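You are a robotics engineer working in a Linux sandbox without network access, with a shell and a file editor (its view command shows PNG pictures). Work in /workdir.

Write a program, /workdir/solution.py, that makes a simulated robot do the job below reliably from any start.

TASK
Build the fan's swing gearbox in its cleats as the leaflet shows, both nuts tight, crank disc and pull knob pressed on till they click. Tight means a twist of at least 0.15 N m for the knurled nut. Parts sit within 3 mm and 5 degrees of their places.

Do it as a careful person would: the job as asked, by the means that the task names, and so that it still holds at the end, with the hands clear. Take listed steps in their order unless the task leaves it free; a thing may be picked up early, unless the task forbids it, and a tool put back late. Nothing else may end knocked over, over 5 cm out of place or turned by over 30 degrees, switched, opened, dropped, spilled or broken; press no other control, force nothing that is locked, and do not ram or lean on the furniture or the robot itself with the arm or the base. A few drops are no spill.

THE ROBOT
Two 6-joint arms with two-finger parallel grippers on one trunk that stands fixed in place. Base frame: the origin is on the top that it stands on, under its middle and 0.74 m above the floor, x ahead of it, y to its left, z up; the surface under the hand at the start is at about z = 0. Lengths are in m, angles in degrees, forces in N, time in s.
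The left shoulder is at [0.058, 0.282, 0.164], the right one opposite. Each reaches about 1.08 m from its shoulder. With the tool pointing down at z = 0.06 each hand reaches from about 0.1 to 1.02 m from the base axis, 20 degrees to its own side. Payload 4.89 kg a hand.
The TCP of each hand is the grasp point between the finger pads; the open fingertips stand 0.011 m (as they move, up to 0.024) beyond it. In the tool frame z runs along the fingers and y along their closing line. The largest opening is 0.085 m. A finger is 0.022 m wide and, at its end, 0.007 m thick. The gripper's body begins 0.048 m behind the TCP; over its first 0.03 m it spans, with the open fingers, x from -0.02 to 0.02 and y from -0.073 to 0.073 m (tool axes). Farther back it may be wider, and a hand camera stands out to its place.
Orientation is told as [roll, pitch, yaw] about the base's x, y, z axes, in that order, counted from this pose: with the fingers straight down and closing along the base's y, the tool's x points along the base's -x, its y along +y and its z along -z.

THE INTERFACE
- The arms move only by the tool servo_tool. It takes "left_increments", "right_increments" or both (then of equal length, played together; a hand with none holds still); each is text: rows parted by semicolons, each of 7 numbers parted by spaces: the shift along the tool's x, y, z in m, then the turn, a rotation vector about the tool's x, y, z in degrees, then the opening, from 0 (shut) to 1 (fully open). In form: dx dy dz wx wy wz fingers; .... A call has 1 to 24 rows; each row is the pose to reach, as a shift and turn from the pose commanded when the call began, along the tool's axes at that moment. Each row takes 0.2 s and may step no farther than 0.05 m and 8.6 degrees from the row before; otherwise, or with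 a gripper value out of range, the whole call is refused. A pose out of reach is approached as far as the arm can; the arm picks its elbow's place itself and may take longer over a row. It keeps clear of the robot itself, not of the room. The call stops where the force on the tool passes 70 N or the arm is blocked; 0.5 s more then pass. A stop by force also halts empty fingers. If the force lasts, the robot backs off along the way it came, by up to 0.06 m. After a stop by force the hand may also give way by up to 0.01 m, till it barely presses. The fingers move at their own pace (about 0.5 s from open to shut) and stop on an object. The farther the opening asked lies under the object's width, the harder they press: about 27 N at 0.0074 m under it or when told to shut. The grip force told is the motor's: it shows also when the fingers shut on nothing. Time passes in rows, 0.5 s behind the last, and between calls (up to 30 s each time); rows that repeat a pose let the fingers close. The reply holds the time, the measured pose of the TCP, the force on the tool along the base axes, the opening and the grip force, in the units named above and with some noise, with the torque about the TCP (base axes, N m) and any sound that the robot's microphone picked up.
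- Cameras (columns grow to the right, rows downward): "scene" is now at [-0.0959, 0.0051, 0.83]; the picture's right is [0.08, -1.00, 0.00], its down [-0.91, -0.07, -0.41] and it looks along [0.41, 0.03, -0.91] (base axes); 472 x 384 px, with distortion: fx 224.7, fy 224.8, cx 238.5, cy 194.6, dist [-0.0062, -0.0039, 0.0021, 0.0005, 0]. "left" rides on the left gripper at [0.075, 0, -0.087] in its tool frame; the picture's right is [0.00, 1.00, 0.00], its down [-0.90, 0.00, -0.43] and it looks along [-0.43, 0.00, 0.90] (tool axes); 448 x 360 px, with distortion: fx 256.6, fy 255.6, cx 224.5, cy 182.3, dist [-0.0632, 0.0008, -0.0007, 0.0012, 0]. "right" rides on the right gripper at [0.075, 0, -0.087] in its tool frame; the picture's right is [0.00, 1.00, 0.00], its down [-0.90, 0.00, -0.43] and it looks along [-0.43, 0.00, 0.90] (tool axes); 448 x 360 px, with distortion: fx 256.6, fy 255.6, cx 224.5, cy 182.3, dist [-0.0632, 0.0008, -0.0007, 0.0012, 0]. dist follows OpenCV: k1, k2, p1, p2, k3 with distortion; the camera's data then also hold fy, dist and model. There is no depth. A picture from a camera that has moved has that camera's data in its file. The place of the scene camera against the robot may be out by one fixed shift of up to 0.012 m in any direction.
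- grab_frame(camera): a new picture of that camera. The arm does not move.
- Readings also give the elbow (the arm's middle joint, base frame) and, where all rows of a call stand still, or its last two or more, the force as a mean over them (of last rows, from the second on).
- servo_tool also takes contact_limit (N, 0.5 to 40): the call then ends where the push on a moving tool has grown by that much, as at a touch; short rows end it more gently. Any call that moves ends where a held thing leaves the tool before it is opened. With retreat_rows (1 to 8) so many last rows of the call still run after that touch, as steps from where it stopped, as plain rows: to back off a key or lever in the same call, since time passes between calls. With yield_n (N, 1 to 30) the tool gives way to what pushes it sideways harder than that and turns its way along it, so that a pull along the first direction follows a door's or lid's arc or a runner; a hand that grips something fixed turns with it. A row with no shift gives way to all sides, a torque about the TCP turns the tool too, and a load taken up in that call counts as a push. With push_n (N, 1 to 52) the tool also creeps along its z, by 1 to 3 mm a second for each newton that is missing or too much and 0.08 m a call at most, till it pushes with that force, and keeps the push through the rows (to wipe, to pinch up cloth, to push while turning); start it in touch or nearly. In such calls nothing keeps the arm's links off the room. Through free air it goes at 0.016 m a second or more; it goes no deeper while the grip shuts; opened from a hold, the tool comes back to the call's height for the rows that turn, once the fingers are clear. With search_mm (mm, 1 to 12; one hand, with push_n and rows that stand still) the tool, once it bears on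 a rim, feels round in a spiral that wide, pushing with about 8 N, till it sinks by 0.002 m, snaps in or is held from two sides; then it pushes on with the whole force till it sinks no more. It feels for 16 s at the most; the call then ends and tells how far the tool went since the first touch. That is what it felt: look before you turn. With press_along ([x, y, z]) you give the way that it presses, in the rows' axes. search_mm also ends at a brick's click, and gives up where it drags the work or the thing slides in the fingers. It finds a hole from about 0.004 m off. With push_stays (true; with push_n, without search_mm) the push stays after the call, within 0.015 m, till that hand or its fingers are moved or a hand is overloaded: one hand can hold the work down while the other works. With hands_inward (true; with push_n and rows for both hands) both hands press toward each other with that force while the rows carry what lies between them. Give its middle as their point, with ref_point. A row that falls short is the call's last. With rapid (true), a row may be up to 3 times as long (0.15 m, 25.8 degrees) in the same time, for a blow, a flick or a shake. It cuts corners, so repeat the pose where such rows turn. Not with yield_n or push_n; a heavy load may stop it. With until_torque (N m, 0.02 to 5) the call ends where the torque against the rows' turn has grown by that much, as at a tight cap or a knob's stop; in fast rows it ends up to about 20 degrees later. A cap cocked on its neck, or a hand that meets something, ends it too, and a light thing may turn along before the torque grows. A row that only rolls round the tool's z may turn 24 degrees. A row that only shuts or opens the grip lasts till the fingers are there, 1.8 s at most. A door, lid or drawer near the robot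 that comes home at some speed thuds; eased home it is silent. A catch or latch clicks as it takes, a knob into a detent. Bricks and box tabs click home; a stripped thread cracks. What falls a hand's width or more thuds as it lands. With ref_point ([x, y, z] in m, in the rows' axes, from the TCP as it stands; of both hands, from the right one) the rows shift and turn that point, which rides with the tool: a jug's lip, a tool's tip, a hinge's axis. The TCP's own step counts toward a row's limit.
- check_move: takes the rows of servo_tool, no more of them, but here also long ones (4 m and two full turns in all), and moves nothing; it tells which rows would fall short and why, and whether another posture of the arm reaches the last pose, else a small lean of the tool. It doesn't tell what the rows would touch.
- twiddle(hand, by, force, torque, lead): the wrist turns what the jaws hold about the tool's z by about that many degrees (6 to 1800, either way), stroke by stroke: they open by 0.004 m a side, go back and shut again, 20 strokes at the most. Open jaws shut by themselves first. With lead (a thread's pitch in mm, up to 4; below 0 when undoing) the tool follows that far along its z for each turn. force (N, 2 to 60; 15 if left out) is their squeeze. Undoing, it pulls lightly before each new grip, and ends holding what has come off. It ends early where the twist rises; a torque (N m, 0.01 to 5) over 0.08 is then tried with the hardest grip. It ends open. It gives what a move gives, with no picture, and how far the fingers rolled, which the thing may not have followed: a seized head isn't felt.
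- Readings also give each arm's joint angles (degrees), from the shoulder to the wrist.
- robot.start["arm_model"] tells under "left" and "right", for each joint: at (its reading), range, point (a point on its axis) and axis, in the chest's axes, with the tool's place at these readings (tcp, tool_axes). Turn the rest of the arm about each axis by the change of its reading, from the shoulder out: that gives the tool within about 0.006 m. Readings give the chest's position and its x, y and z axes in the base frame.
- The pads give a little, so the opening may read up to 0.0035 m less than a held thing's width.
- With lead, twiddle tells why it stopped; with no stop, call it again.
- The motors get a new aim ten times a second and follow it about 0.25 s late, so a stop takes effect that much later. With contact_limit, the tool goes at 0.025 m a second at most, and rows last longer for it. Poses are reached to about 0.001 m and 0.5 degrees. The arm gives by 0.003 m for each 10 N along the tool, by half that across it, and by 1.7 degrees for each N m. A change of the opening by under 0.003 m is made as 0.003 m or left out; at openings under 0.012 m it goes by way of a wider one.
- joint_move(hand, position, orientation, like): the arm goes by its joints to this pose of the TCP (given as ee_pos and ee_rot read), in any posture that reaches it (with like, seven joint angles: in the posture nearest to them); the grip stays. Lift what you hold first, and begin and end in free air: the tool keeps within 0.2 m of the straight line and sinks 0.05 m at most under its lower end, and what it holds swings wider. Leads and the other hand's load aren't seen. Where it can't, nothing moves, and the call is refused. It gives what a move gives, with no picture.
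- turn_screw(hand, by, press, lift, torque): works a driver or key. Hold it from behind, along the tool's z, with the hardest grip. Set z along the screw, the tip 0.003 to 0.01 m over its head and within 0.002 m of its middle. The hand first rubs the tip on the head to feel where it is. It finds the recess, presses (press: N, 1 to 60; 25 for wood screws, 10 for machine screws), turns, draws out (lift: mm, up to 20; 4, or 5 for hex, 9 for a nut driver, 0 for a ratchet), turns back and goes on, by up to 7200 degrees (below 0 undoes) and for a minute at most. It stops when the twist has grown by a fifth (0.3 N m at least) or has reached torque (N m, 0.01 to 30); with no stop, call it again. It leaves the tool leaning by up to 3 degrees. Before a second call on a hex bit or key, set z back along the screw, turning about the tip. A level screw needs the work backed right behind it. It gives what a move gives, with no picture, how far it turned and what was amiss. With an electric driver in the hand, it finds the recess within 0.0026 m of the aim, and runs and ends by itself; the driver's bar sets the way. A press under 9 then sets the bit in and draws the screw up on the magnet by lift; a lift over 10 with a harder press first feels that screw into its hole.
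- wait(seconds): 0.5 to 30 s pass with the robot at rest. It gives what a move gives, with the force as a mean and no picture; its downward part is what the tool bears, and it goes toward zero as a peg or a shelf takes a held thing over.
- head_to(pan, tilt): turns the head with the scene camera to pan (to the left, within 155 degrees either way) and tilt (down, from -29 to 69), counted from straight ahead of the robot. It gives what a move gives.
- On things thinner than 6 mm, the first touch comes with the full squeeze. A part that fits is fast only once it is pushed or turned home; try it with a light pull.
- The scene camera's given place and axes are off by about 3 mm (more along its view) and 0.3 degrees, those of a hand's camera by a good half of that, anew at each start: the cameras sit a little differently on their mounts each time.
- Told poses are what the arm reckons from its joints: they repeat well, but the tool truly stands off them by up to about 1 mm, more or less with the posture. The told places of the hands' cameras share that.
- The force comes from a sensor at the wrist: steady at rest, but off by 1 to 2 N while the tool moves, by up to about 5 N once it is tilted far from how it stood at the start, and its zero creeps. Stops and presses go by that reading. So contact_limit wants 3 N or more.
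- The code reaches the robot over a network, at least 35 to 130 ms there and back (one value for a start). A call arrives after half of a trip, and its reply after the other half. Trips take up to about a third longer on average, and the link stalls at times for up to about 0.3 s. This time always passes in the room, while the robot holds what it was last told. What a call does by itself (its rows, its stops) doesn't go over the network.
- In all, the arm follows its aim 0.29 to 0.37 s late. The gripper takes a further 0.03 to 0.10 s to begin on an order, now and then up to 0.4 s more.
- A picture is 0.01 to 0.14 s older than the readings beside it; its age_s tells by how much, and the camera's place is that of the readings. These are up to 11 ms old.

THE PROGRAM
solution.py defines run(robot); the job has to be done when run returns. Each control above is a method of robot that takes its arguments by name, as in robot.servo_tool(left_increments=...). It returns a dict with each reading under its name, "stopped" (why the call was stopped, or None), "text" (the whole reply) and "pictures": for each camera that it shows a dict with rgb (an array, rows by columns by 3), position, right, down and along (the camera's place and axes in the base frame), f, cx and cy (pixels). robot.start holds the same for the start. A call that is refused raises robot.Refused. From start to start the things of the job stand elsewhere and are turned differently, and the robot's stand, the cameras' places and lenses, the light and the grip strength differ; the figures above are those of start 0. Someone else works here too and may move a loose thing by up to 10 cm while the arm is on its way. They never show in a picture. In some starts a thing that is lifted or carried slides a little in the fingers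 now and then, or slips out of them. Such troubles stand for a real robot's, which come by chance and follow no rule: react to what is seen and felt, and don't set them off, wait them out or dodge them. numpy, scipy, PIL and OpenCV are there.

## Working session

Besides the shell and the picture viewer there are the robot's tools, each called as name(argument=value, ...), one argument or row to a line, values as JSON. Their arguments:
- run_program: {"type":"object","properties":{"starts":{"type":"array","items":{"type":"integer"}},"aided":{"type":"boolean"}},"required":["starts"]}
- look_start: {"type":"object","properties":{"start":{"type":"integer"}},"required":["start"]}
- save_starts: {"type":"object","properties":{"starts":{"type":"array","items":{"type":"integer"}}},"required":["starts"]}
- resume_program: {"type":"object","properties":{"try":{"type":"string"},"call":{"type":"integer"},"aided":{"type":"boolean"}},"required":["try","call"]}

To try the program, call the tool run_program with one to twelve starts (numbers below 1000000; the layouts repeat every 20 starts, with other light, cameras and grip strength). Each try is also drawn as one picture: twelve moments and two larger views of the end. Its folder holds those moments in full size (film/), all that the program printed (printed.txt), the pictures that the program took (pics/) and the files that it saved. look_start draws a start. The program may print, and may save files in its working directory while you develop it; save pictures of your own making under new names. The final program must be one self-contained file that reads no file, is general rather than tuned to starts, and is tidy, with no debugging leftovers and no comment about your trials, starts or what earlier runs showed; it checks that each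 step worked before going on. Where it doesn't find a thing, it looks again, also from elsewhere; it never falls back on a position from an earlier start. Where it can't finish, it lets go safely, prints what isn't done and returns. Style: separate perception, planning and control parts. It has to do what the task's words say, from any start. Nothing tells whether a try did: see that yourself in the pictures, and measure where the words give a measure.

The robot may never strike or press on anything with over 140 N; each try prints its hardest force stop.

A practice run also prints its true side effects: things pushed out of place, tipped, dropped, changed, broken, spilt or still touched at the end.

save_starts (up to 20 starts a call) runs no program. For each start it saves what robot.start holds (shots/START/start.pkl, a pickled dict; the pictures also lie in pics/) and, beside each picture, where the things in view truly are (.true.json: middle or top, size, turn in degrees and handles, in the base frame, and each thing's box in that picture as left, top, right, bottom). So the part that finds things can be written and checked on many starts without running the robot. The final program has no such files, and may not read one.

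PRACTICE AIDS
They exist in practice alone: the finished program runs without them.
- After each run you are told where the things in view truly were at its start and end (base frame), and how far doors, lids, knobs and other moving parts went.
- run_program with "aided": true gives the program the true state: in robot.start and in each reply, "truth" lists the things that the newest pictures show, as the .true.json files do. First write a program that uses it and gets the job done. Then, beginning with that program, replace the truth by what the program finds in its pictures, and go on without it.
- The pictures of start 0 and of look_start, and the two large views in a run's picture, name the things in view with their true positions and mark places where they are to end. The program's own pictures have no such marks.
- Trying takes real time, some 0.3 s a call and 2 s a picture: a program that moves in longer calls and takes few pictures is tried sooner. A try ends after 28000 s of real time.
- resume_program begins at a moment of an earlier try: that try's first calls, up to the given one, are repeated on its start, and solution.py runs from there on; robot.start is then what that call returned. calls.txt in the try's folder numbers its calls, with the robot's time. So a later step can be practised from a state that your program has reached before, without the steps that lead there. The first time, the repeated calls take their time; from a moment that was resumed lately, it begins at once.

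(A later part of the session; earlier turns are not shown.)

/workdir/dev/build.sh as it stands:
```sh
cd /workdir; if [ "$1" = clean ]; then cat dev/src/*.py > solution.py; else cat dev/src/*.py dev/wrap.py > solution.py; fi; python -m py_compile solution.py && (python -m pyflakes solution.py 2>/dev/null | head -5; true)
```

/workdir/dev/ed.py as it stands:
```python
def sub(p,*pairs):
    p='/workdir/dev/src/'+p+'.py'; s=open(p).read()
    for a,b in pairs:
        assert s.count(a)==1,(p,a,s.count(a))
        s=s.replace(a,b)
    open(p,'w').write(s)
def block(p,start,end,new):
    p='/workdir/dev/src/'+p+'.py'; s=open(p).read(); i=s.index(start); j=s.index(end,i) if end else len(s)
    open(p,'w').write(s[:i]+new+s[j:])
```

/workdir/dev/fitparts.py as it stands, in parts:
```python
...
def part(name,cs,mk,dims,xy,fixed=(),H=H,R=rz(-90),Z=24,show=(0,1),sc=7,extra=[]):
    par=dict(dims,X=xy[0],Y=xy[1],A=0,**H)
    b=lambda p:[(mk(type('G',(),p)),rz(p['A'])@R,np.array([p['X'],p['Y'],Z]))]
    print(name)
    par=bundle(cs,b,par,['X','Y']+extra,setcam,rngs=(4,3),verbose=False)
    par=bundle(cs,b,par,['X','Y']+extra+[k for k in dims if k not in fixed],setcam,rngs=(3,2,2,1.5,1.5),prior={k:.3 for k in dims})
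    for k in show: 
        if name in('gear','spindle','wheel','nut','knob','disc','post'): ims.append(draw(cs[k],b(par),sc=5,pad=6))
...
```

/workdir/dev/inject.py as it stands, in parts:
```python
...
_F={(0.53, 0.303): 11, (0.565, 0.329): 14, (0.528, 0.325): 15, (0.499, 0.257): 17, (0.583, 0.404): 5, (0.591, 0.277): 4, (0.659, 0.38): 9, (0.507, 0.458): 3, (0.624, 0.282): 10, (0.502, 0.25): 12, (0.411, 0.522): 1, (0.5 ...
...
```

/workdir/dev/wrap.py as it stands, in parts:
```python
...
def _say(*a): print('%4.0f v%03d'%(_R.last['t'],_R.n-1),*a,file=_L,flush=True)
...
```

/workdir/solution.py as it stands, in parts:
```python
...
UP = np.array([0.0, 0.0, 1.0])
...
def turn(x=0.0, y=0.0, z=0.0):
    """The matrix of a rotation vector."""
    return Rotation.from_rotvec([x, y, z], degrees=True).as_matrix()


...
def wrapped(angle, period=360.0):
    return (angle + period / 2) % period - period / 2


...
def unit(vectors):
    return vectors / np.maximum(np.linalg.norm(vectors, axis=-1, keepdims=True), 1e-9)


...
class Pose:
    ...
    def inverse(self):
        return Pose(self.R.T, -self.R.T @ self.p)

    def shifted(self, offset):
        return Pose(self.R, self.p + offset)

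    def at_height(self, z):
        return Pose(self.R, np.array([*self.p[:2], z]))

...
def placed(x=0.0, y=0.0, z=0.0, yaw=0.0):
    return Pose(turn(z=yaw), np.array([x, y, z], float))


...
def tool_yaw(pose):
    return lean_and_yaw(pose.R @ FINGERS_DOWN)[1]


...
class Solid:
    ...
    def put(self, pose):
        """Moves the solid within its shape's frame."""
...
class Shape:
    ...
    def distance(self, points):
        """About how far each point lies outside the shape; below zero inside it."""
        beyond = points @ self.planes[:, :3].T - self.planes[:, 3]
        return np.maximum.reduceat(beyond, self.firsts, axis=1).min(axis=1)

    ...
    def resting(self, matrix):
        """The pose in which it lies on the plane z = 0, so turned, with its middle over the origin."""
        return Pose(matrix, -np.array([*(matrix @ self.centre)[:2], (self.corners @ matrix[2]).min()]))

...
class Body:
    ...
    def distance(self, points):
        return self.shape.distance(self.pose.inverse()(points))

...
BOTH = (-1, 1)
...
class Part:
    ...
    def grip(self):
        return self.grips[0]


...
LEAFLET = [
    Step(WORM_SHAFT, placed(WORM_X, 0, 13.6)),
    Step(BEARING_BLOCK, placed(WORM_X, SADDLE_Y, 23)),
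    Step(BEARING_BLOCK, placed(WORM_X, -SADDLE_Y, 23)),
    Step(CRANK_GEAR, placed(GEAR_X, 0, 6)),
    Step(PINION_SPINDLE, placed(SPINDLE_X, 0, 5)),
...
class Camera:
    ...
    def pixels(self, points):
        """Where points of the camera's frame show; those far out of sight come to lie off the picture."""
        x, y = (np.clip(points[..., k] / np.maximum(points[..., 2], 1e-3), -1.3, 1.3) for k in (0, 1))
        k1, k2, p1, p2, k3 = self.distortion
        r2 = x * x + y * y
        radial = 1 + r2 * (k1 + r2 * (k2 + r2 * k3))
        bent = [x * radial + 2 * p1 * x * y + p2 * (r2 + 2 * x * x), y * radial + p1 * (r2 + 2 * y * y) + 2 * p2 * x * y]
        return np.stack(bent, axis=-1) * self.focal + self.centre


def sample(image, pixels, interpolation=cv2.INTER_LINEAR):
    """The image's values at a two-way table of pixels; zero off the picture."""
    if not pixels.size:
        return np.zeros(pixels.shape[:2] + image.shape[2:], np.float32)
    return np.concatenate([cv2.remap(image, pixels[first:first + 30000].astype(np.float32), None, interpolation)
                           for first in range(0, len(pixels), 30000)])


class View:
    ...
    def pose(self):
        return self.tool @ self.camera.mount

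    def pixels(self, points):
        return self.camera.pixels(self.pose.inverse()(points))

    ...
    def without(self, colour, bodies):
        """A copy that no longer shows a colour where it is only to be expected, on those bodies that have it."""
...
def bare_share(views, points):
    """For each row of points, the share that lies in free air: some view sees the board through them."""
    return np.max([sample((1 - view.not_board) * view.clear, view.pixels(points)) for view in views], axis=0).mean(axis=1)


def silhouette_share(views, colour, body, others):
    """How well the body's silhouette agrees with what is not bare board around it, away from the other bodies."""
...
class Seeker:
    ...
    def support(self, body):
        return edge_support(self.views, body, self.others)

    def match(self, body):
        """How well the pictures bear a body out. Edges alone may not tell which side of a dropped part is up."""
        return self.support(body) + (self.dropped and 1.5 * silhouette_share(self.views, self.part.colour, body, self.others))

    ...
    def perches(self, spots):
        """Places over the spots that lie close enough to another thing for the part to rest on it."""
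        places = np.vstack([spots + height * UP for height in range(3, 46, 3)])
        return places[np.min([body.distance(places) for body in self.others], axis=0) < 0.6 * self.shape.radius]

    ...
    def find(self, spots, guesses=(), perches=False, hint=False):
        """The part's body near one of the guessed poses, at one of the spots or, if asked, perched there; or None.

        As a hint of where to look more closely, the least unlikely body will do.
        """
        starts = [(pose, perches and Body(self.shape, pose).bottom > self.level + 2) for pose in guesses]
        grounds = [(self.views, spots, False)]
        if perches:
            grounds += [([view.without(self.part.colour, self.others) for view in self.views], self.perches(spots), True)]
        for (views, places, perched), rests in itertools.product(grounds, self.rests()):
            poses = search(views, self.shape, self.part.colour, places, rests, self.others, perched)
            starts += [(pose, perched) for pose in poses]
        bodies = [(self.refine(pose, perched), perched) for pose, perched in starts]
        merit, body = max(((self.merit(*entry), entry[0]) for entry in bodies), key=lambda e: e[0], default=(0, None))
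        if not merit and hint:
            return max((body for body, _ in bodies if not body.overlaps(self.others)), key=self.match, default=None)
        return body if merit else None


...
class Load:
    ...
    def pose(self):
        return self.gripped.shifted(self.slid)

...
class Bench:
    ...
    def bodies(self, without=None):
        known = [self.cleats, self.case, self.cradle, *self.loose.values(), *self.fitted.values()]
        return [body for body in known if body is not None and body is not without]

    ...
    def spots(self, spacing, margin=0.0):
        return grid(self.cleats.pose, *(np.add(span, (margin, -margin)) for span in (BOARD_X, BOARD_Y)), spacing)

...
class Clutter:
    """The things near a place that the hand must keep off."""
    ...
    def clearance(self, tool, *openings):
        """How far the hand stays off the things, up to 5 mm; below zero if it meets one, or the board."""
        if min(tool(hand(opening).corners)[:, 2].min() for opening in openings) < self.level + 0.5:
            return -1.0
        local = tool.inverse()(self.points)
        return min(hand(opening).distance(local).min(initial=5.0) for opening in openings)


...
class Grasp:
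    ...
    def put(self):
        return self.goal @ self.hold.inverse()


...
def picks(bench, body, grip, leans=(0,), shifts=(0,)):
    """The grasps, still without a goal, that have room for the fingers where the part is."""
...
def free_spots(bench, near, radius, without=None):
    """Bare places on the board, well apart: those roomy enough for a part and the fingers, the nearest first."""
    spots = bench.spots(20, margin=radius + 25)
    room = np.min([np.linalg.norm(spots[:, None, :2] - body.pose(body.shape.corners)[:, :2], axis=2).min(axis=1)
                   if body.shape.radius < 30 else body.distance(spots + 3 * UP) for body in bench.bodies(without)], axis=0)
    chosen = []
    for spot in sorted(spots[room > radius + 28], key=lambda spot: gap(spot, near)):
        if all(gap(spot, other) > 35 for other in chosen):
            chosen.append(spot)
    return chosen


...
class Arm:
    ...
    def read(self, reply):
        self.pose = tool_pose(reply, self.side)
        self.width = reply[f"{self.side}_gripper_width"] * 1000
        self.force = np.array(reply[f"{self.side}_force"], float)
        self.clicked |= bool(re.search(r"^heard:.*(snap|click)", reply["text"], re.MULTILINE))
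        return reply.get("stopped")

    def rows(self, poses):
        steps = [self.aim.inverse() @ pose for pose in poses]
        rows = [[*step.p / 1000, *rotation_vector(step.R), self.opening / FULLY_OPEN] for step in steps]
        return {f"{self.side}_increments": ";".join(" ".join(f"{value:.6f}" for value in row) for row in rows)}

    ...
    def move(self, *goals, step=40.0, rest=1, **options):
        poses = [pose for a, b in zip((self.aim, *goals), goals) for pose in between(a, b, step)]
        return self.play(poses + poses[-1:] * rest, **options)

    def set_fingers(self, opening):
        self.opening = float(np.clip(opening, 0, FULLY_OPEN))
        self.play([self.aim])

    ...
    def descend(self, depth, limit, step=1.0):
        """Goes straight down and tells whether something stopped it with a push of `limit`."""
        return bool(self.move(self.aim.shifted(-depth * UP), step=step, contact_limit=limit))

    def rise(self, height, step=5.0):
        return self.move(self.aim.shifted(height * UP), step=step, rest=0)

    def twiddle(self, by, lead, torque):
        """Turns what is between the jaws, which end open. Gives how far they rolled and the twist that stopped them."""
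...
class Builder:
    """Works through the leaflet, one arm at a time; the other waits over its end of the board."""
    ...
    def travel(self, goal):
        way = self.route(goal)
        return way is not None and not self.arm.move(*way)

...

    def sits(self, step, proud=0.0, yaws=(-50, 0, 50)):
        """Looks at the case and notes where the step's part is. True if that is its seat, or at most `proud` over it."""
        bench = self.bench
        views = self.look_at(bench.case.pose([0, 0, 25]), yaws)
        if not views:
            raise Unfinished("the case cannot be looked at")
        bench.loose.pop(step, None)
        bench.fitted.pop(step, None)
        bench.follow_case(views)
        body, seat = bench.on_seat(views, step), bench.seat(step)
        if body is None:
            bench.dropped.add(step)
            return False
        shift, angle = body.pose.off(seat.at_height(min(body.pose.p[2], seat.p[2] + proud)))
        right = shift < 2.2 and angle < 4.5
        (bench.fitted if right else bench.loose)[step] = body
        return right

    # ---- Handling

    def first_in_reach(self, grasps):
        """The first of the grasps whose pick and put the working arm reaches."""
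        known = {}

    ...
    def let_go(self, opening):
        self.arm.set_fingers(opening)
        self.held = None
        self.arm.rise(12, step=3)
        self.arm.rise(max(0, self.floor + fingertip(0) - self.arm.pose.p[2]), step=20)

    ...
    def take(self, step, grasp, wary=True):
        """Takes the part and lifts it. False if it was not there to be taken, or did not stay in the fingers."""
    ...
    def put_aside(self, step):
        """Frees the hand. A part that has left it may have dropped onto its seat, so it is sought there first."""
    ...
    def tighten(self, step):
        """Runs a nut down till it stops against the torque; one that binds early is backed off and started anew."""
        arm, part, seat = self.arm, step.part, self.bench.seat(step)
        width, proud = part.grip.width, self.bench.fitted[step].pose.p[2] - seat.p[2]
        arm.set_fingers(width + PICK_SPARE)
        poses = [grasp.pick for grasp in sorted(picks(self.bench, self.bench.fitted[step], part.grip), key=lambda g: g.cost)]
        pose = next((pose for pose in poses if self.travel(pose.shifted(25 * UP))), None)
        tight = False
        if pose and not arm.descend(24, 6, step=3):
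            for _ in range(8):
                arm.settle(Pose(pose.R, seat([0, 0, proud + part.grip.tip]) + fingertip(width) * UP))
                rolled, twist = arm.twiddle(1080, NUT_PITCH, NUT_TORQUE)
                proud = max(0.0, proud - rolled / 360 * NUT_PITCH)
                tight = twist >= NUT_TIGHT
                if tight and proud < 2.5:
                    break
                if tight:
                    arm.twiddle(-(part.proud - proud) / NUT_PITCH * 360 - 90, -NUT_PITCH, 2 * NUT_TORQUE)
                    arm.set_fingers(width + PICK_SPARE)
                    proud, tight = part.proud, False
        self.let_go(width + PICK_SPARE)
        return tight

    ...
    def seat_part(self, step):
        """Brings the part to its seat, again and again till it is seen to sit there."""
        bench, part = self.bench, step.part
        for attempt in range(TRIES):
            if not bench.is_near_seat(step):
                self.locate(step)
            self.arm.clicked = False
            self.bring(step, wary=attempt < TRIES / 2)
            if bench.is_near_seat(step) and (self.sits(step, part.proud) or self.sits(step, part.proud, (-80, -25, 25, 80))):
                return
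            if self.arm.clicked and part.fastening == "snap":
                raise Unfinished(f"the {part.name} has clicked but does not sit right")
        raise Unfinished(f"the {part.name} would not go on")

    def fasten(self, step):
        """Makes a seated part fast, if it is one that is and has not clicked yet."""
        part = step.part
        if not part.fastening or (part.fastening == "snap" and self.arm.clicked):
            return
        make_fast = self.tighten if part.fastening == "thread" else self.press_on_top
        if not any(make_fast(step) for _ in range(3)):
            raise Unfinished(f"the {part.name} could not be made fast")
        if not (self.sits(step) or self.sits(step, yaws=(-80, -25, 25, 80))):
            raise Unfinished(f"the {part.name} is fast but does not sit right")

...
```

```bash
cd /workdir && python - <<'E'
exec(open('dev/ed.py').read())
sub('3_perception',
("        bent = [x * radial + 2 * p1 * x * y + p2 * (r2 + 2 * x * x), y *","        bent = [x * radial + 2 * p1 * x * y + p2 * (r2 + 2 * x * x),\n                y *"),
("    return np.max([sample((1 - view.not_board) * view.clear, view.pixels(points)) for view in views], axis=0).mean(axis=1)",
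 "    bare = [sample((1 - view.not_board) * view.clear, view.pixels(points)) for view in views]\n    return np.max(bare, axis=0).mean(axis=1)"),
("        return self.support(body) + (self.dropped and 1.5 * silhouette_share(self.views, self.part.colour, body, self.others))",
 "        silhouette = silhouette_share(self.views, self.part.colour, body, self.others) if self.dropped else 0.0\n        return self.support(body) + 1.5 * silhouette"),
("            grounds += [([view.without(self.part.colour, self.others) for view in self.views], self.perches(spots), True)]",
 "            unexplained = [view.without(self.part.colour, self.others) for view in self.views]\n            grounds.append((unexplained, self.perches(spots), True))"))
sub('4_planning',
("if body.shape.radius < 30 else body.distance(spots + 3 * UP) for body in bench.bodies(without)], axis=0)",
 "if body.shape.radius < 30 else body.distance(spots + 3 * UP)\n                   for body in bench.bodies(without)], axis=0)"))
sub('6_job',
("Looks at the case and notes where the step's part is. True if that is its seat, or at most `proud` over it.","Looks at the case and notes where the step's part is. True if on its seat, or at most `proud` over it."),
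("        poses = [grasp.pick for grasp in sorted(picks(self.bench, self.bench.fitted[step], part.grip), key=lambda g: g.cost)]\n        pose = next((pose for pose in poses if self.travel(pose.shifted(25 * UP))), None)",
 "        grasps = sorted(picks(self.bench, self.bench.fitted[step], part.grip), key=lambda grasp: grasp.cost)\n        pose = next((grasp.pick for grasp in grasps if self.travel(grasp.pick.shifted(25 * UP))), None)"),
("    def sits(self, step, proud=0.0, yaws=(-50, 0, 50)):","    def shows_seated(self, step, proud, yaws):"),
("""        return right

""","""        return right

    def sits(self, step, proud=0.0):
        \"\"\"Whether the part is seen on its seat, at a first look or at a second one from other sides.\"\"\"
        return any(self.shows_seated(step, proud, yaws) for yaws in ((-50, 0, 50), (-80, -25, 25, 80)))

"""),
("and (self.sits(step, part.proud) or self.sits(step, part.proud, (-80, -25, 25, 80))):","and self.sits(step, part.proud):"),
("if not (self.sits(step) or self.sits(step, yaws=(-80, -25, 25, 80))):","if not self.sits(step):"))
E
cp dev/inject.py dev/inject_drops.py; python - <<'E'
s=open('/workdir/dev/inject_drops.py').read(); F=[l for l in s.split('\n') if l.startswith('_F=')][0]
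open('/workdir/dev/inject.py','w').write('''

# ---- development only: makes trouble on purpose
'''+F+'''
_PLAN={1:{1:('top',90),10:('top',60)},2:{10:('top',125),11:'nopress'},3:{0:('at',-72,-6,9,8),10:'nopress'},4:{8:'bind',2:('top',90),10:('drop',)},
 5:{0:('at',-87,2,0,-22),10:('top',125)},6:{0:('drop',),1:('top',90),10:('drop',)},7:{0:('at',-73,-15,9,-15),10:('top',60),9:'bind'},8:{0:('drop',),10:('drop',),11:('top',90)},
 9:{0:('drop',),3:('top',110),10:('drop',)},11:{0:('drop',),5:('top',90),10:('drop',)},13:{0:('drop',),8:('top',125),11:'nopress',10:'nopress'},15:{0:('drop',),4:('top',90),10:('drop',)}}
_done=set(); _rng=np.random.default_rng()
def _plan(st):
    return _PLAN.get(_F.get(tuple(round(float(x),3) for x in _R.start['left_ee_pos'][:2]),0),{}).get(LEAFLET.index(st))
_lower=Builder.lower
def _inj(s,st,goal):
    p=_plan(st); a=s.arm; w=a.width
    if p and p[0] in('drop','at') and st not in _done:
        _done.add(st)
        if p[0]=='at':
            s.travel(s.bench.case.pose@placed(p[1],p[2],p[3]+12,p[4])@Pose(turn(z=wrapped(goal.yaw-s.bench.case.pose.yaw)),np.zeros(3))@s.held.pose.inverse()); a.descend(10,5,step=3); a.set_fingers(w+8); a.rise(60); _say('INJECTED at',st.part.name)
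        else:
            here=a.aim; there=goal@s.held.pose.inverse()
            z=s.floor-(here@s.held.pose).p[2]+here.p[2]; d=(there.p-here.p)*[1,1,0]; far=_rng.uniform(5,min(75,np.linalg.norm(d))); u=unit(d)
            top=here.at_height(z); a.move(top)
            poses=[top.shifted(u*x) for x in np.arange(1,5)*max(far/2,1)]; rows=a.rows(poses); key=list(rows)[0]; R=rows[key].split(';')
            R=[R[0]]+[r.rsplit(' ',1)[0]+' %.3f'%min(1,(w+12)/85) for r in R[1:]]
            a.read(a.robot.servo_tool(**{key:';'.join(R)})); a.aim=a.pose; a.opening=min(85,w+12)
            _say('INJECTED',st.part.name,'%.0f'%far)
    return _lower(s,st,goal)
Builder.lower=_inj
_bring=Builder.bring
def _br(s,st,wary):
    p=_plan(st); b=s.bench; body=b.loose[st]; grip=st.part.grip
    if p=='nopress' and st not in _done:
        _done.add(st); s.press=lambda m:None; _bring(s,st,wary); del s.press; _say('INJECTED nopress',s.arm.clicked); return
    if not(p and p[0]=='top' and st not in _done): return _bring(s,st,wary)
    G=[]; spots=free_spots(b,b.case.pose.p+[100,s.arm.sign*90,0],body.shape.radius,without=body)[:2]
    C=[Clutter(b.bodies(without=body),x,b.level) for x in spots]
    for pick in sorted(picks(b,body,grip,(-60,-45,-30,30,45,60)),key=lambda g:g.cost)[:40]:
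        for sg,sw,i,h in itertools.product(BOTH,(0,90,-90),(0,1),(3,15)):
            g=replace(pick,goal=placed(*spots[i]).shifted(h*UP)@body.shape.resting(turn(z=sw)@turn(*pick.pick.R[:,1]*sg*p[1])@body.pose.R))
            if g.put.tilt>100 and abs(tool_yaw(g.put))<140 and C[i].clearance(g.put,grip.width,grip.width+12)>1: G.append(replace(g,cost=g.cost+(180-g.put.tilt)/10+h/3))
    g=s.first_in_reach(sorted(G,key=lambda g:g.cost)[:150])
    if not g: _done.add(st); _say('INJECTED nothing',len(G)); return _bring(s,st,wary)
    if s.take(st,g):
        _done.add(st); s.travel(g.goal@s.held.pose.inverse()); s.let_go(grip.width+12); b.dropped.add(st); _say('INJECTED topple',st.part.name,p[1])
    else: s.put_aside(st)
Builder.bring=_br
_tight=Builder.tighten
def _ti(s,st):
    if _plan(st)=='bind' and st not in _done:
        _done.add(st); a=s.arm
        def tw(by,lead,torque):
            del a.twiddle; r=a.twiddle(400,lead,torque); _say('INJECTED bind',r); return r[0],0.25
        a.twiddle=tw
    return _tight(s,st)
Builder.tighten=_ti
''')
E
awk 'length>120 {print FILENAME":"FNR": "$0}' dev/src/*.py; sh dev/build.sh && cat dev/inject.py >> solution.py && python -m py_compile solution.py
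```

```text
(no output)
```

run_program(
  starts=[1,2,3,4,5,6,7,8,9,11,13,15],
  aided=true,
)

```text
start 1: the program ran to its end; ended at 1321 s after 1196 calls; force stops 0; side effects: none; picture: runs/024_start1/film.png
truly, at the start (base frame, m): worm shaft middle [0.227, 0.185, 0.039], turned -90.0 degrees; bearing block middle [0.207, 0.25, 0.03], turned -90.0 degrees; bearing block middle [0.262, 0.25, 0.03], turned -90.0 degrees; large crank gear middle [0.322, 0.19, 0.047], turned -90.0 degrees; pinion spindle middle [0.327, 0.26, 0.05], turned -90.0 degrees; clutch ring middle [0.287, 0.32, 0.028], turned -90.0 degrees; gearbox cover middle [0.317, -0.085, 0.039], turned -90.0 degrees; knurled nut middle [0.207, -0.185, 0.031], turned -90.0 degrees; knurled nut middle [0.267, -0.185, 0.031], turned -90.0 degrees; crank disc middle [0.217, -0.06, 0.035], turned -90.0 degrees; pull knob middle [0.217, -0.12, 0.04], turned -90.0 degrees; leaflet middle [0.601, 0.048, 0.133], turned -91.0 degrees; blue job board middle [0.327, 0.065, 0.02], turned -90.0 degrees; gear case middle [0.242, 0.065, 0.05], turned -90.0 degrees
truly, at the end (base frame, m): worm shaft middle [0.241, 0.097, 0.044], turned -90.0 degrees; bearing block middle [0.223, 0.097, 0.053], turned -90.0 degrees; bearing block middle [0.261, 0.097, 0.053], turned -90.0 degrees; large crank gear middle [0.243, 0.047, 0.053], turned -90.0 degrees; pinion spindle middle [0.242, 0.075, 0.055], turned -90.0 degrees; worm wheel middle [0.243, 0.076, 0.047], turned -90.0 degrees; clutch ring middle [0.243, 0.076, 0.058], turned -90.0 degrees; gearbox cover middle [0.242, 0.065, 0.051], turned -90.0 degrees; knurled nut middle [0.242, 0.12, 0.072], turned -121.0 degrees;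 knurled nut middle [0.242, 0.01, 0.072], turned -123.0 degrees; crank disc middle [0.242, 0.047, 0.077], turned -92.0 degrees; pull knob middle [0.242, 0.075, 0.086], turned -90.0 degrees; blue work shorts middle [0.49, -0.447, 0.004], its own corners (two of the hem, then the upper outer ends) [[0.254, -0.263, 0.002], [0.253, -0.274, 0.008], [0.731, -0.392, 0.007], [0.731, -0.388, -0.002]], the middle of its top edge [0.73, -0.587, 0.0], 53% lying open; leaflet middle [0.601, 0.048, 0.133], turned -91.0 degrees; blue job board middle [0.327, 0.065, 0.02], turned -90.0 degrees; gear case middle [0.242, 0.065, 0.05], turned -90.0 degrees
The gearbox is built.
 real 1398 cpu 63

start 2: the program ran to its end; ended at 1138 s after 701 calls; force stops 0; side effects: swing pull is still touched; picture: runs/024_start2/film.png
truly, at the start (base frame, m): worm shaft middle [0.227, 0.135, 0.039], turned -90.0 degrees; bearing block middle [0.207, 0.2, 0.03], turned -90.0 degrees; bearing block middle [0.262, 0.2, 0.03], turned -90.0 degrees; large crank gear middle [0.322, 0.14, 0.047], turned -90.0 degrees; pinion spindle middle [0.327, 0.21, 0.05], turned -90.0 degrees; worm wheel middle [0.217, 0.27, 0.032], turned -90.0 degrees; clutch ring middle [0.287, 0.27, 0.028], turned -90.0 degrees; gearbox cover middle [0.317, -0.135, 0.039], turned -90.0 degrees; knurled nut middle [0.207, -0.235, 0.031], turned -90.0 degrees; knurled nut middle [0.267, -0.235, 0.031], turned -90.0 degrees; crank disc middle [0.217, -0.11, 0.035], turned -90.0 degrees; pull knob middle [0.217, -0.17, 0.04], turned -90.0 degrees; leaflet middle [0.602, 0.016, 0.133], turned -90.0 degrees; blue job board middle [0.327, 0.015, 0.02], turned -90.0 degrees; gear case middle [0.242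, 0.015, 0.05], turned -90.0 degrees
truly, at the end (base frame, m): worm shaft middle [0.242, 0.046, 0.044], turned -90.0 degrees; bearing block middle [0.224, 0.046, 0.053], turned -90.0 degrees; bearing block middle [0.261, 0.046, 0.053], turned -90.0 degrees; large crank gear middle [0.243, -0.003, 0.053], turned -90.0 degrees; pinion spindle middle [0.242, 0.025, 0.055], turned -91.0 degrees; worm wheel middle [0.242, 0.025, 0.047], turned -88.0 degrees; clutch ring middle [0.242, 0.025, 0.058], turned -88.0 degrees; gearbox cover middle [0.243, 0.015, 0.051], turned -90.0 degrees; knurled nut middle [0.243, 0.07, 0.072], turned -125.0 degrees; knurled nut middle [0.242, -0.04, 0.072], turned -123.0 degrees; crank disc middle [0.243, -0.003, 0.077], turned -91.0 degrees; pull knob middle [0.437, -0.284, 0.268], turned -132.0 degrees; blue work shorts middle [0.49, -0.497, 0.004], its own corners (two of the hem, then the upper outer ends) [[0.254, -0.313, 0.002], [0.253, -0.324, 0.008], [0.731, -0.442, 0.007], [0.731, -0.438, -0.002]], the middle of its top edge [0.73, -0.637, 0.0], 53% lying open; leaflet middle [0.602, 0.016, 0.133], turned -90.0 degrees; blue job board middle [0.327, 0.015, 0.02], turned -90.0 degrees; gear case middle [0.242, 0.015, 0.05], turned -90.0 degrees
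Stopped: the pull knob could not be made fast.
Not done: pull knob.
 real 1181 cpu 37

start 3: the program ran to its end; ended at 1518 s after 1621 calls; force stops 0; side effects: none; picture: runs/024_start3/film.png
truly, at the start (base frame, m): worm shaft middle [0.177, 0.135, 0.039], turned -90.0 degrees; bearing block middle [0.157, 0.2, 0.03], turned -90.0 degrees; bearing block middle [0.212, 0.2, 0.03], turned -90.0 degrees; large crank gear middle [0.272, 0.14, 0.047], turned -90.0 degrees; pinion spindle middle [0.277, 0.21, 0.05], turned -90.0 degrees; worm wheel middle [0.167, 0.27, 0.032], turned -90.0 degrees; clutch ring middle [0.237, 0.27, 0.028], turned -90.0 degrees; gearbox cover middle [0.267, -0.135, 0.039], turned -90.0 degrees; knurled nut middle [0.157, -0.235, 0.031], turned -90.0 degrees; knurled nut middle [0.217, -0.235, 0.031], turned -90.0 degrees; crank disc middle [0.167, -0.11, 0.035], turned -90.0 degrees; pull knob middle [0.167, -0.17, 0.04], turned -90.0 degrees; leaflet middle [0.547, 0.015, 0.133], turned -90.0 degrees; blue job board middle [0.277, 0.015, 0.02], turned -90.0 degrees
truly, at the end (base frame, m): worm shaft middle [0.192, 0.047, 0.044], turned -90.0 degrees; bearing block middle [0.174, 0.047, 0.053], turned -90.0 degrees; bearing block middle [0.211, 0.047, 0.053], turned -91.0 degrees; large crank gear middle [0.192, -0.003, 0.053], turned -90.0 degrees; pinion spindle middle [0.192, 0.025, 0.055], turned -90.0 degrees; worm wheel middle [0.192, 0.025, 0.047], turned -90.0 degrees; clutch ring middle [0.192, 0.025, 0.058], turned -90.0 degrees; gearbox cover middle [0.192, 0.015, 0.051], turned -90.0 degrees; knurled nut middle [0.193, 0.07, 0.072], turned -121.0 degrees; knurled nut middle [0.192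, -0.04, 0.072], turned -121.0 degrees; crank disc middle [0.192, -0.003, 0.077], turned -90.0 degrees; pull knob middle [0.192, 0.025, 0.086], turned -90.0 degrees; blue work shorts middle [0.44, -0.497, 0.004], its own corners (two of the hem, then the upper outer ends) [[0.204, -0.313, 0.002], [0.203, -0.324, 0.008], [0.681, -0.442, 0.007], [0.681, -0.438, -0.002]], the middle of its top edge [0.68, -0.637, 0.0], 53% lying open; leaflet middle [0.547, 0.015, 0.133], turned -90.0 degrees; blue job board middle [0.277, 0.015, 0.02], turned -90.0 degrees
The gearbox is built.
 real 1632 cpu 65

start 4: the program ran to its end; ended at 355 s after 316 calls; force stops 0; side effects: none; picture: runs/024_start4/film.png
truly, at the start (base frame, m): worm shaft middle [0.227, 0.085, 0.039], turned -90.0 degrees; bearing block middle [0.207, 0.15, 0.03], turned -90.0 degrees; bearing block middle [0.262, 0.15, 0.03], turned -90.0 degrees; large crank gear middle [0.322, 0.09, 0.047], turned -90.0 degrees; pinion spindle middle [0.327, 0.16, 0.05], turned -90.0 degrees; worm wheel middle [0.217, 0.22, 0.032], turned -90.0 degrees; clutch ring middle [0.287, 0.22, 0.028], turned -90.0 degrees; gearbox cover middle [0.317, -0.185, 0.039], turned -90.0 degrees; knurled nut middle [0.207, -0.285, 0.031], turned -90.0 degrees; knurled nut middle [0.267, -0.285, 0.031], turned -90.0 degrees; crank disc middle [0.217, -0.16, 0.035], turned -90.0 degrees; pull knob middle [0.217, -0.22, 0.04], turned -90.0 degrees; leaflet middle [0.597, -0.035, 0.133], turned -90.0 degrees; blue job board middle [0.327, -0.035, 0.02], turned -90.0 degrees; gear case middle [0.242, -0.035, 0.05], turned -90.0 degrees
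truly, at the end (base frame, m): worm shaft middle [0.242, -0.004, 0.044], turned -90.0 degrees; bearing block middle [0.207, 0.15, 0.03], turned -90.0 degrees; bearing block middle [0.261, -0.004, 0.053], turned -90.0 degrees; large crank gear middle [0.322, 0.09, 0.047], turned -90.0 degrees; pinion spindle middle [0.327, 0.16, 0.05], turned -90.0 degrees; worm wheel middle [0.217, 0.22, 0.032], turned -90.0 degrees; clutch ring middle [0.287, 0.22, 0.028], turned -90.0 degrees; gearbox cover middle [0.317, -0.185, 0.039], turned -90.0 degrees; knurled nut middle [0.207, -0.285, 0.031], turned -90.0 degrees; knurled nut middle [0.267, -0.285, 0.031], turned -90.0 degrees; crank disc middle [0.217, -0.16, 0.035], turned -90.0 degrees; pull knob middle [0.217, -0.22, 0.04], turned -90.0 degrees; blue work shorts middle [0.49, -0.547, 0.004], its own corners (two of the hem, then the upper outer ends) [[0.254, -0.363, 0.002], [0.253, -0.374, 0.008], [0.731, -0.492, 0.007], [0.731, -0.488, -0.002]], the middle of its top edge [0.73, -0.687, 0.0], 53% lying open; leaflet middle [0.597, -0.035, 0.133], turned -90.0 degrees; blue job board middle [0.327, -0.035, 0.02], turned -90.0 degrees; gear case middle [0.242, -0.035, 0.05], turned -90.0 degrees
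Stopped: the bearing block would not go on.
Not done: bearing block, large crank gear, pinion spindle, worm wheel, clutch ring, cover, knurled nut, knurled nut, crank disc, pull knob.
 real 329 cpu 29

start 5: the program ran to its end; ended at 1257 s after 1534 calls; force stops 0; side effects: none; picture: runs/024_start5/film.png
truly, at the start (base frame, m): worm shaft middle [0.177, 0.135, 0.039], turned -90.0 degrees; bearing block middle [0.157, 0.2, 0.03], turned -90.0 degrees; bearing block middle [0.212, 0.2, 0.03], turned -90.0 degrees; large crank gear middle [0.272, 0.14, 0.047], turned -90.0 degrees; pinion spindle middle [0.277, 0.21, 0.05], turned -90.0 degrees; clutch ring middle [0.237, 0.27, 0.028], turned -90.0 degrees; gearbox cover middle [0.267, -0.135, 0.039], turned -90.0 degrees; knurled nut middle [0.157, -0.235, 0.031], turned -90.0 degrees; knurled nut middle [0.217, -0.235, 0.031], turned -90.0 degrees; crank disc middle [0.167, -0.11, 0.035], turned -90.0 degrees; pull knob middle [0.167, -0.17, 0.04], turned -90.0 degrees; leaflet middle [0.547, 0.015, 0.133], turned -90.0 degrees; blue job board middle [0.277, 0.015, 0.02], turned -90.0 degrees
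truly, at the end (base frame, m): worm shaft middle [0.192, 0.047, 0.044], turned -90.0 degrees; bearing block middle [0.173, 0.047, 0.053], turned -91.0 degrees; bearing block middle [0.212, 0.047, 0.053], turned -90.0 degrees; large crank gear middle [0.192, -0.003, 0.053], turned -90.0 degrees; pinion spindle middle [0.192, 0.025, 0.055], turned -91.0 degrees; worm wheel middle [0.192, 0.025, 0.047], turned -90.0 degrees; clutch ring middle [0.192, 0.025, 0.058], turned -90.0 degrees; gearbox cover middle [0.192, 0.015, 0.051], turned -90.0 degrees; knurled nut middle [0.192, -0.04, 0.072], turned -124.0 degrees; knurled nut middle [0.192, 0.07, 0.072], turned -119.0 degrees; crank disc middle [0.192, -0.003, 0.077], turned -90.0 degrees; pull knob middle [0.192, 0.025, 0.086], turned -90.0 degrees; blue work shorts middle [0.44, -0.496, 0.004], its own corners (two of the hem, then the upper outer ends) [[0.204, -0.313, 0.002], [0.203, -0.324, 0.008], [0.681, -0.442, 0.007], [0.681, -0.438, -0.002]], the middle of its top edge [0.681, -0.637, 0.0], 53% lying open; leaflet middle [0.547, 0.015, 0.133], turned -90.0 degrees; blue job board middle [0.277, 0.015, 0.02], turned -90.0 degrees
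The gearbox is built.
 real 1417 cpu 52

start 6: the program ran to its end; ended at 1657 s after 1294 calls; force stops 0; side effects: none; picture: runs/024_start6/film.png
truly, at the start (base frame, m): worm shaft middle [0.227, 0.085, 0.039], turned -90.0 degrees; bearing block middle [0.207, 0.15, 0.03], turned -90.0 degrees; bearing block middle [0.262, 0.15, 0.03], turned -90.0 degrees; large crank gear middle [0.322, 0.09, 0.047], turned -90.0 degrees; pinion spindle middle [0.327, 0.16, 0.05], turned -90.0 degrees; worm wheel middle [0.217, 0.22, 0.032], turned -90.0 degrees; clutch ring middle [0.287, 0.22, 0.028], turned -90.0 degrees; gearbox cover middle [0.317, -0.185, 0.039], turned -90.0 degrees; knurled nut middle [0.207, -0.285, 0.031], turned -90.0 degrees; knurled nut middle [0.267, -0.285, 0.031], turned -90.0 degrees; crank disc middle [0.217, -0.16, 0.035], turned -90.0 degrees; pull knob middle [0.217, -0.22, 0.04], turned -90.0 degrees; leaflet middle [0.597, -0.035, 0.133], turned -90.0 degrees; blue job board middle [0.327, -0.035, 0.02], turned -90.0 degrees; gear case middle [0.242, -0.035, 0.05], turned -90.0 degrees
truly, at the end (base frame, m): worm shaft middle [0.243, -0.003, 0.044], turned -90.0 degrees; bearing block middle [0.224, -0.003, 0.053], turned -90.0 degrees; bearing block middle [0.261, -0.003, 0.053], turned -90.0 degrees; large crank gear middle [0.242, -0.052, 0.053], turned -90.0 degrees; pinion spindle middle [0.242, -0.024, 0.055], turned -90.0 degrees; worm wheel middle [0.242, -0.024, 0.047], turned -90.0 degrees; clutch ring middle [0.242, -0.024, 0.058], turned -90.0 degrees; gearbox cover middle [0.242, -0.034, 0.051], turned -90.0 degrees; knurled nut middle [0.243, 0.02, 0.072], turned -121.0 degrees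; knurled nut middle [0.242, -0.09, 0.072], turned -120.0 degrees; crank disc middle [0.242, -0.052, 0.077], turned -90.0 degrees; pull knob middle [0.242, -0.024, 0.086], turned -90.0 degrees; blue work shorts middle [0.49, -0.547, 0.004], its own corners (two of the hem, then the upper outer ends) [[0.254, -0.363, 0.002], [0.253, -0.374, 0.008], [0.731, -0.492, 0.007], [0.731, -0.488, -0.002]], the middle of its top edge [0.73, -0.687, 0.0], 53% lying open; leaflet middle [0.597, -0.035, 0.133], turned -90.0 degrees; blue job board middle [0.327, -0.035, 0.02], turned -90.0 degrees; gear case middle [0.242, -0.035, 0.05], turned -90.0 degrees
The gearbox is built.
 real 1678 cpu 111

start 7: the program ran to its end; ended at 1480 s after 1126 calls; force stops 0; side effects: none; picture: runs/024_start7/film.png
truly, at the start (base frame, m): worm shaft middle [0.227, 0.085, 0.039], turned -90.0 degrees; bearing block middle [0.207, 0.15, 0.03], turned -90.0 degrees; bearing block middle [0.262, 0.15, 0.03], turned -90.0 degrees; large crank gear middle [0.322, 0.09, 0.047], turned -90.0 degrees; pinion spindle middle [0.327, 0.16, 0.05], turned -90.0 degrees; worm wheel middle [0.217, 0.22, 0.032], turned -90.0 degrees; clutch ring middle [0.287, 0.22, 0.028], turned -90.0 degrees; gearbox cover middle [0.317, -0.185, 0.039], turned -90.0 degrees; knurled nut middle [0.207, -0.285, 0.031], turned -90.0 degrees; knurled nut middle [0.267, -0.285, 0.031], turned -90.0 degrees; crank disc middle [0.217, -0.16, 0.035], turned -90.0 degrees; pull knob middle [0.217, -0.22, 0.04], turned -90.0 degrees; leaflet middle [0.597, -0.035, 0.133], turned -90.0 degrees; blue job board middle [0.327, -0.035, 0.02], turned -90.0 degrees
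truly, at the end (base frame, m): worm shaft middle [0.242, -0.004, 0.044], turned -89.0 degrees; bearing block middle [0.223, -0.004, 0.053], turned -90.0 degrees; bearing block middle [0.261, -0.003, 0.053], turned -89.0 degrees; large crank gear middle [0.242, -0.053, 0.053], turned -90.0 degrees; pinion spindle middle [0.242, -0.025, 0.055], turned -89.0 degrees; worm wheel middle [0.242, -0.025, 0.047], turned -89.0 degrees; clutch ring middle [0.242, -0.025, 0.058], turned -89.0 degrees; gearbox cover middle [0.243, -0.035, 0.051], turned -90.0 degrees; knurled nut middle [0.242, 0.02, 0.072], turned -9.0 degrees; knurled nut middle [0.243, -0.09, 0.072], turned -124.0 degrees; crank disc middle [0.242, -0.053, 0.077], turned -91.0 degrees; pull knob middle [0.242, -0.025, 0.086], turned -90.0 degrees; blue work shorts middle [0.49, -0.547, 0.004], its own corners (two of the hem, then the upper outer ends) [[0.254, -0.363, 0.002], [0.253, -0.374, 0.008], [0.731, -0.492, 0.007], [0.731, -0.488, -0.002]], the middle of its top edge [0.73, -0.687, 0.0], 53% lying open; leaflet middle [0.597, -0.035, 0.133], turned -90.0 degrees; blue job board middle [0.327, -0.035, 0.02], turned -90.0 degrees; gear case middle [0.242, -0.035, 0.05], turned -90.0 degrees
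The gearbox is built.
 real 1532 cpu 72

start 8: the program ran to its end; ended at 212 s after 169 calls; force stops 0; side effects: none; picture: runs/024_start8/film.png
truly, at the start (base frame, m): worm shaft middle [0.227, 0.085, 0.039], turned -90.0 degrees; bearing block middle [0.207, 0.15, 0.03], turned -90.0 degrees; bearing block middle [0.262, 0.15, 0.03], turned -90.0 degrees; large crank gear middle [0.322, 0.09, 0.047], turned -90.0 degrees; pinion spindle middle [0.327, 0.16, 0.05], turned -90.0 degrees; worm wheel middle [0.217, 0.22, 0.032], turned -90.0 degrees; clutch ring middle [0.287, 0.22, 0.028], turned -90.0 degrees; gearbox cover middle [0.317, -0.185, 0.039], turned -90.0 degrees; knurled nut middle [0.207, -0.285, 0.031], turned -90.0 degrees; knurled nut middle [0.267, -0.285, 0.031], turned -90.0 degrees; crank disc middle [0.217, -0.16, 0.035], turned -90.0 degrees; pull knob middle [0.217, -0.22, 0.04], turned -90.0 degrees; leaflet middle [0.597, -0.035, 0.133], turned -90.0 degrees; blue job board middle [0.327, -0.035, 0.02], turned -90.0 degrees; gear case middle [0.242, -0.035, 0.05], turned -90.0 degrees
truly, at the end (base frame, m): worm shaft middle [0.238, 0.062, 0.032], turned -156.0 degrees; bearing block middle [0.207, 0.15, 0.03], turned -90.0 degrees; bearing block middle [0.262, 0.15, 0.03], turned -90.0 degrees; large crank gear middle [0.322, 0.09, 0.047], turned -90.0 degrees; pinion spindle middle [0.327, 0.16, 0.05], turned -90.0 degrees; worm wheel middle [0.217, 0.22, 0.032], turned -90.0 degrees; clutch ring middle [0.287, 0.22, 0.028], turned -90.0 degrees; gearbox cover middle [0.317, -0.185, 0.039], turned -90.0 degrees; knurled nut middle [0.207, -0.285, 0.031], turned -90.0 degrees; knurled nut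 middle [0.267, -0.285, 0.031], turned -90.0 degrees; crank disc middle [0.217, -0.16, 0.035], turned -90.0 degrees; pull knob middle [0.217, -0.22, 0.04], turned -90.0 degrees; blue work shorts middle [0.49, -0.547, 0.004], its own corners (two of the hem, then the upper outer ends) [[0.254, -0.363, 0.002], [0.253, -0.374, 0.008], [0.731, -0.492, 0.007], [0.731, -0.488, -0.002]], the middle of its top edge [0.73, -0.687, 0.0], 53% lying open; leaflet middle [0.597, -0.035, 0.133], turned -90.0 degrees; blue job board middle [0.327, -0.035, 0.02], turned -90.0 degrees; gear case middle [0.242, -0.035, 0.05], turned -90.0 degrees
Stopped: the worm shaft cannot be taken where it lies.
Not done: worm shaft, bearing block, bearing block, large crank gear, pinion spindle, worm wheel, clutch ring, cover, knurled nut, knurled nut, crank disc, pull knob.
 real 220 cpu 33

start 9: the program ran to its end; ended at 659 s after 506 calls; force stops 0; side effects: none; picture: runs/024_start9/film.png
truly, at the start (base frame, m): worm shaft middle [0.227, 0.085, 0.039], turned -90.0 degrees; bearing block middle [0.207, 0.15, 0.03], turned -90.0 degrees; bearing block middle [0.262, 0.15, 0.03], turned -90.0 degrees; large crank gear middle [0.322, 0.09, 0.047], turned -90.0 degrees; pinion spindle middle [0.327, 0.16, 0.05], turned -90.0 degrees; worm wheel middle [0.217, 0.22, 0.032], turned -90.0 degrees; clutch ring middle [0.287, 0.22, 0.028], turned -90.0 degrees; gearbox cover middle [0.317, -0.185, 0.039], turned -90.0 degrees; knurled nut middle [0.207, -0.285, 0.031], turned -90.0 degrees; knurled nut middle [0.267, -0.285, 0.031], turned -90.0 degrees; crank disc middle [0.217, -0.16, 0.035], turned -90.0 degrees; pull knob middle [0.217, -0.22, 0.04], turned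 -90.0 degrees; leaflet middle [0.597, -0.035, 0.133], turned -90.0 degrees; blue job board middle [0.327, -0.035, 0.02], turned -90.0 degrees; gear case middle [0.242, -0.035, 0.05], turned -90.0 degrees
truly, at the end (base frame, m): worm shaft middle [0.242, -0.004, 0.044], turned -90.0 degrees; bearing block middle [0.223, -0.004, 0.053], turned -90.0 degrees; bearing block middle [0.261, -0.004, 0.053], turned -90.0 degrees; large crank gear middle [0.346, 0.087, 0.037], turned -178.0 degrees; pinion spindle middle [0.327, 0.16, 0.05], turned -90.0 degrees; worm wheel middle [0.217, 0.22, 0.032], turned -90.0 degrees; clutch ring middle [0.287, 0.22, 0.028], turned -90.0 degrees; gearbox cover middle [0.317, -0.185, 0.039], turned -90.0 degrees; knurled nut middle [0.207, -0.285, 0.031], turned -90.0 degrees; knurled nut middle [0.267, -0.285, 0.031], turned -90.0 degrees; crank disc middle [0.217, -0.16, 0.035], turned -90.0 degrees; pull knob middle [0.217, -0.22, 0.04], turned -90.0 degrees; blue work shorts middle [0.49, -0.547, 0.004], its own corners (two of the hem, then the upper outer ends) [[0.254, -0.363, 0.002], [0.253, -0.374, 0.008], [0.731, -0.492, 0.007], [0.731, -0.488, -0.002]], the middle of its top edge [0.73, -0.687, 0.0], 53% lying open; leaflet middle [0.597, -0.035, 0.133], turned -90.0 degrees; blue job board middle [0.327, -0.035, 0.02], turned -90.0 degrees; gear case middle [0.242, -0.035, 0.05], turned -90.0 degrees
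Stopped: the large crank gear would not go on.
Not done: large crank gear, pinion spindle, worm wheel, clutch ring, cover, knurled nut, knurled nut, crank disc, pull knob.
 real 615 cpu 72

start 11: the program ran to its end; ended at 1302 s after 1110 calls; force stops 0; side effects: none; picture: runs/024_start11/film.png
truly, at the start (base frame, m): worm shaft middle [0.227, 0.085, 0.039], turned -90.0 degrees; bearing block middle [0.207, 0.15, 0.03], turned -90.0 degrees; bearing block middle [0.262, 0.15, 0.03], turned -90.0 degrees; large crank gear middle [0.322, 0.09, 0.047], turned -90.0 degrees; pinion spindle middle [0.327, 0.16, 0.05], turned -90.0 degrees; worm wheel middle [0.217, 0.22, 0.032], turned -90.0 degrees; clutch ring middle [0.287, 0.22, 0.028], turned -90.0 degrees; gearbox cover middle [0.317, -0.185, 0.039], turned -90.0 degrees; knurled nut middle [0.207, -0.285, 0.031], turned -90.0 degrees; knurled nut middle [0.267, -0.285, 0.031], turned -90.0 degrees; crank disc middle [0.217, -0.16, 0.035], turned -90.0 degrees; pull knob middle [0.217, -0.22, 0.04], turned -90.0 degrees; leaflet middle [0.597, -0.035, 0.133], turned -90.0 degrees; blue job board middle [0.327, -0.035, 0.02], turned -90.0 degrees; blue work shorts middle [0.49, -0.547, 0.004], its own corners (two of the hem, then the upper outer ends) [[0.254, -0.363, 0.002], [0.253, -0.374, 0.008], [0.731, -0.492, 0.007], [0.731, -0.488, -0.002]], the middle of its top edge [0.73, -0.687, 0.0], 53% lying open; gear case middle [0.242, -0.035, 0.05], turned -90.0 degrees
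truly, at the end (base frame, m): worm shaft middle [0.241, -0.003, 0.044], turned -90.0 degrees; bearing block middle [0.222, -0.003, 0.053], turned -90.0 degrees; bearing block middle [0.26, -0.003, 0.053], turned -90.0 degrees; large crank gear middle [0.241, -0.052, 0.053], turned -90.0 degrees; pinion spindle middle [0.242, -0.024, 0.055], turned -90.0 degrees; worm wheel middle [0.242, -0.024, 0.047], turned -90.0 degrees; clutch ring middle [0.242, -0.024, 0.058], turned -90.0 degrees; gearbox cover middle [0.242, -0.034, 0.051], turned -90.0 degrees; knurled nut middle [0.242, 0.021, 0.072], turned -124.0 degrees; knurled nut middle [0.242, -0.089, 0.072], turned -124.0 degrees; crank disc middle [0.241, -0.052, 0.077], turned -90.0 degrees; pull knob middle [0.242, -0.024, 0.086], turned -90.0 degrees; blue work shorts middle [0.49, -0.547, 0.004], its own corners (two of the hem, then the upper outer ends) [[0.254, -0.363, 0.002], [0.253, -0.374, 0.008], [0.731, -0.492, 0.007], [0.731, -0.488, -0.002]], the middle of its top edge [0.73, -0.687, 0.0], 53% lying open; leaflet middle [0.597, -0.035, 0.133], turned -90.0 degrees; blue job board middle [0.327, -0.035, 0.02], turned -90.0 degrees; gear case middle [0.242, -0.034, 0.05], turned -90.0 degrees
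The gearbox is built.
 real 1387 cpu 81

start 13: the program ran to its end; ended at 1330 s after 1081 calls; force stops 0; side effects: swing pull is still touched; picture: runs/024_start13/film.png
truly, at the start (base frame, m): worm shaft middle [0.227, 0.085, 0.039], turned -90.0 degrees; bearing block middle [0.207, 0.15, 0.03], turned -90.0 degrees; bearing block middle [0.262, 0.15, 0.03], turned -90.0 degrees; large crank gear middle [0.322, 0.09, 0.047], turned -90.0 degrees; pinion spindle middle [0.327, 0.16, 0.05], turned -90.0 degrees; worm wheel middle [0.217, 0.22, 0.032], turned -90.0 degrees; clutch ring middle [0.287, 0.22, 0.028], turned -90.0 degrees; gearbox cover middle [0.317, -0.185, 0.039], turned -90.0 degrees; knurled nut middle [0.207, -0.285, 0.031], turned -90.0 degrees; knurled nut middle [0.267, -0.285, 0.031], turned -90.0 degrees; crank disc middle [0.217, -0.16, 0.035], turned -90.0 degrees; pull knob middle [0.217, -0.22, 0.04], turned -90.0 degrees; leaflet middle [0.597, -0.035, 0.133], turned -90.0 degrees; blue job board middle [0.327, -0.035, 0.02], turned -90.0 degrees; gear case middle [0.242, -0.035, 0.05], turned -90.0 degrees
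truly, at the end (base frame, m): worm shaft middle [0.241, -0.004, 0.044], turned 90.0 degrees; bearing block middle [0.223, -0.004, 0.053], turned -90.0 degrees; bearing block middle [0.261, -0.004, 0.053], turned -90.0 degrees; large crank gear middle [0.243, -0.054, 0.053], turned -90.0 degrees; pinion spindle middle [0.242, -0.025, 0.055], turned -91.0 degrees; worm wheel middle [0.242, -0.026, 0.047], turned -91.0 degrees; clutch ring middle [0.242, -0.026, 0.058], turned -91.0 degrees; gearbox cover middle [0.242, -0.036, 0.051], turned -90.0 degrees; knurled nut middle [0.242, 0.02, 0.072], turned -127.0 degrees; knurled nut middle [0.242, -0.09, 0.072], turned -124.0 degrees; crank disc middle [0.243, -0.054, 0.077], turned -90.0 degrees; pull knob middle [0.438, -0.333, 0.266], turned -141.0 degrees; blue work shorts middle [0.49, -0.547, 0.004], its own corners (two of the hem, then the upper outer ends) [[0.254, -0.363, 0.002], [0.253, -0.374, 0.008], [0.731, -0.492, 0.007], [0.731, -0.488, -0.002]], the middle of its top edge [0.73, -0.687, 0.0], 53% lying open; leaflet middle [0.597, -0.035, 0.133], turned -90.0 degrees; blue job board middle [0.327, -0.035, 0.02], turned -90.0 degrees; gear case middle [0.242, -0.035, 0.05], turned -90.0 degrees
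Stopped: the pull knob could not be made fast.
Not done: pull knob.
 real 1415 cpu 47

start 15: the program ran to its end; ended at 1589 s after 1248 calls; force stops 0; side effects: none; picture: runs/024_start15/film.png
truly, at the start (base frame, m): worm shaft middle [0.227, 0.085, 0.039], turned -90.0 degrees; bearing block middle [0.207, 0.15, 0.03], turned -90.0 degrees; bearing block middle [0.262, 0.15, 0.03], turned -90.0 degrees; large crank gear middle [0.322, 0.09, 0.047], turned -90.0 degrees; pinion spindle middle [0.327, 0.16, 0.05], turned -90.0 degrees; worm wheel middle [0.217, 0.22, 0.032], turned -90.0 degrees; clutch ring middle [0.287, 0.22, 0.028], turned -90.0 degrees; gearbox cover middle [0.317, -0.185, 0.039], turned -90.0 degrees; knurled nut middle [0.207, -0.285, 0.031], turned -90.0 degrees; knurled nut middle [0.267, -0.285, 0.031], turned -90.0 degrees; crank disc middle [0.217, -0.16, 0.035], turned -90.0 degrees; pull knob middle [0.217, -0.22, 0.04], turned -90.0 degrees; leaflet middle [0.597, -0.035, 0.133], turned -90.0 degrees; blue job board middle [0.327, -0.035, 0.02], turned -90.0 degrees
truly, at the end (base frame, m): worm shaft middle [0.243, -0.004, 0.044], turned -90.0 degrees; bearing block middle [0.224, -0.003, 0.053], turned -90.0 degrees; bearing block middle [0.261, -0.004, 0.053], turned -90.0 degrees; large crank gear middle [0.242, -0.053, 0.053], turned -90.0 degrees; pinion spindle middle [0.242, -0.025, 0.055], turned -166.0 degrees; worm wheel middle [0.242, -0.025, 0.047], turned -91.0 degrees; clutch ring middle [0.242, -0.025, 0.058], turned -91.0 degrees; gearbox cover middle [0.242, -0.035, 0.051], turned -91.0 degrees; knurled nut middle [0.243, 0.02, 0.072], turned -116.0 degrees; knurled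 nut middle [0.242, -0.09, 0.072], turned -118.0 degrees; crank disc middle [0.242, -0.053, 0.077], turned -91.0 degrees; pull knob middle [0.242, -0.025, 0.086], turned -90.0 degrees; blue work shorts middle [0.49, -0.547, 0.004], its own corners (two of the hem, then the upper outer ends) [[0.254, -0.363, 0.002], [0.253, -0.374, 0.008], [0.731, -0.492, 0.007], [0.731, -0.488, -0.002]], the middle of its top edge [0.73, -0.687, 0.0], 53% lying open; leaflet middle [0.597, -0.035, 0.133], turned -90.0 degrees; blue job board middle [0.327, -0.035, 0.02], turned -90.0 degrees; gear case middle [0.242, -0.035, 0.05], turned -91.0 degrees
The gearbox is built.
 real 1649 cpu 96
```

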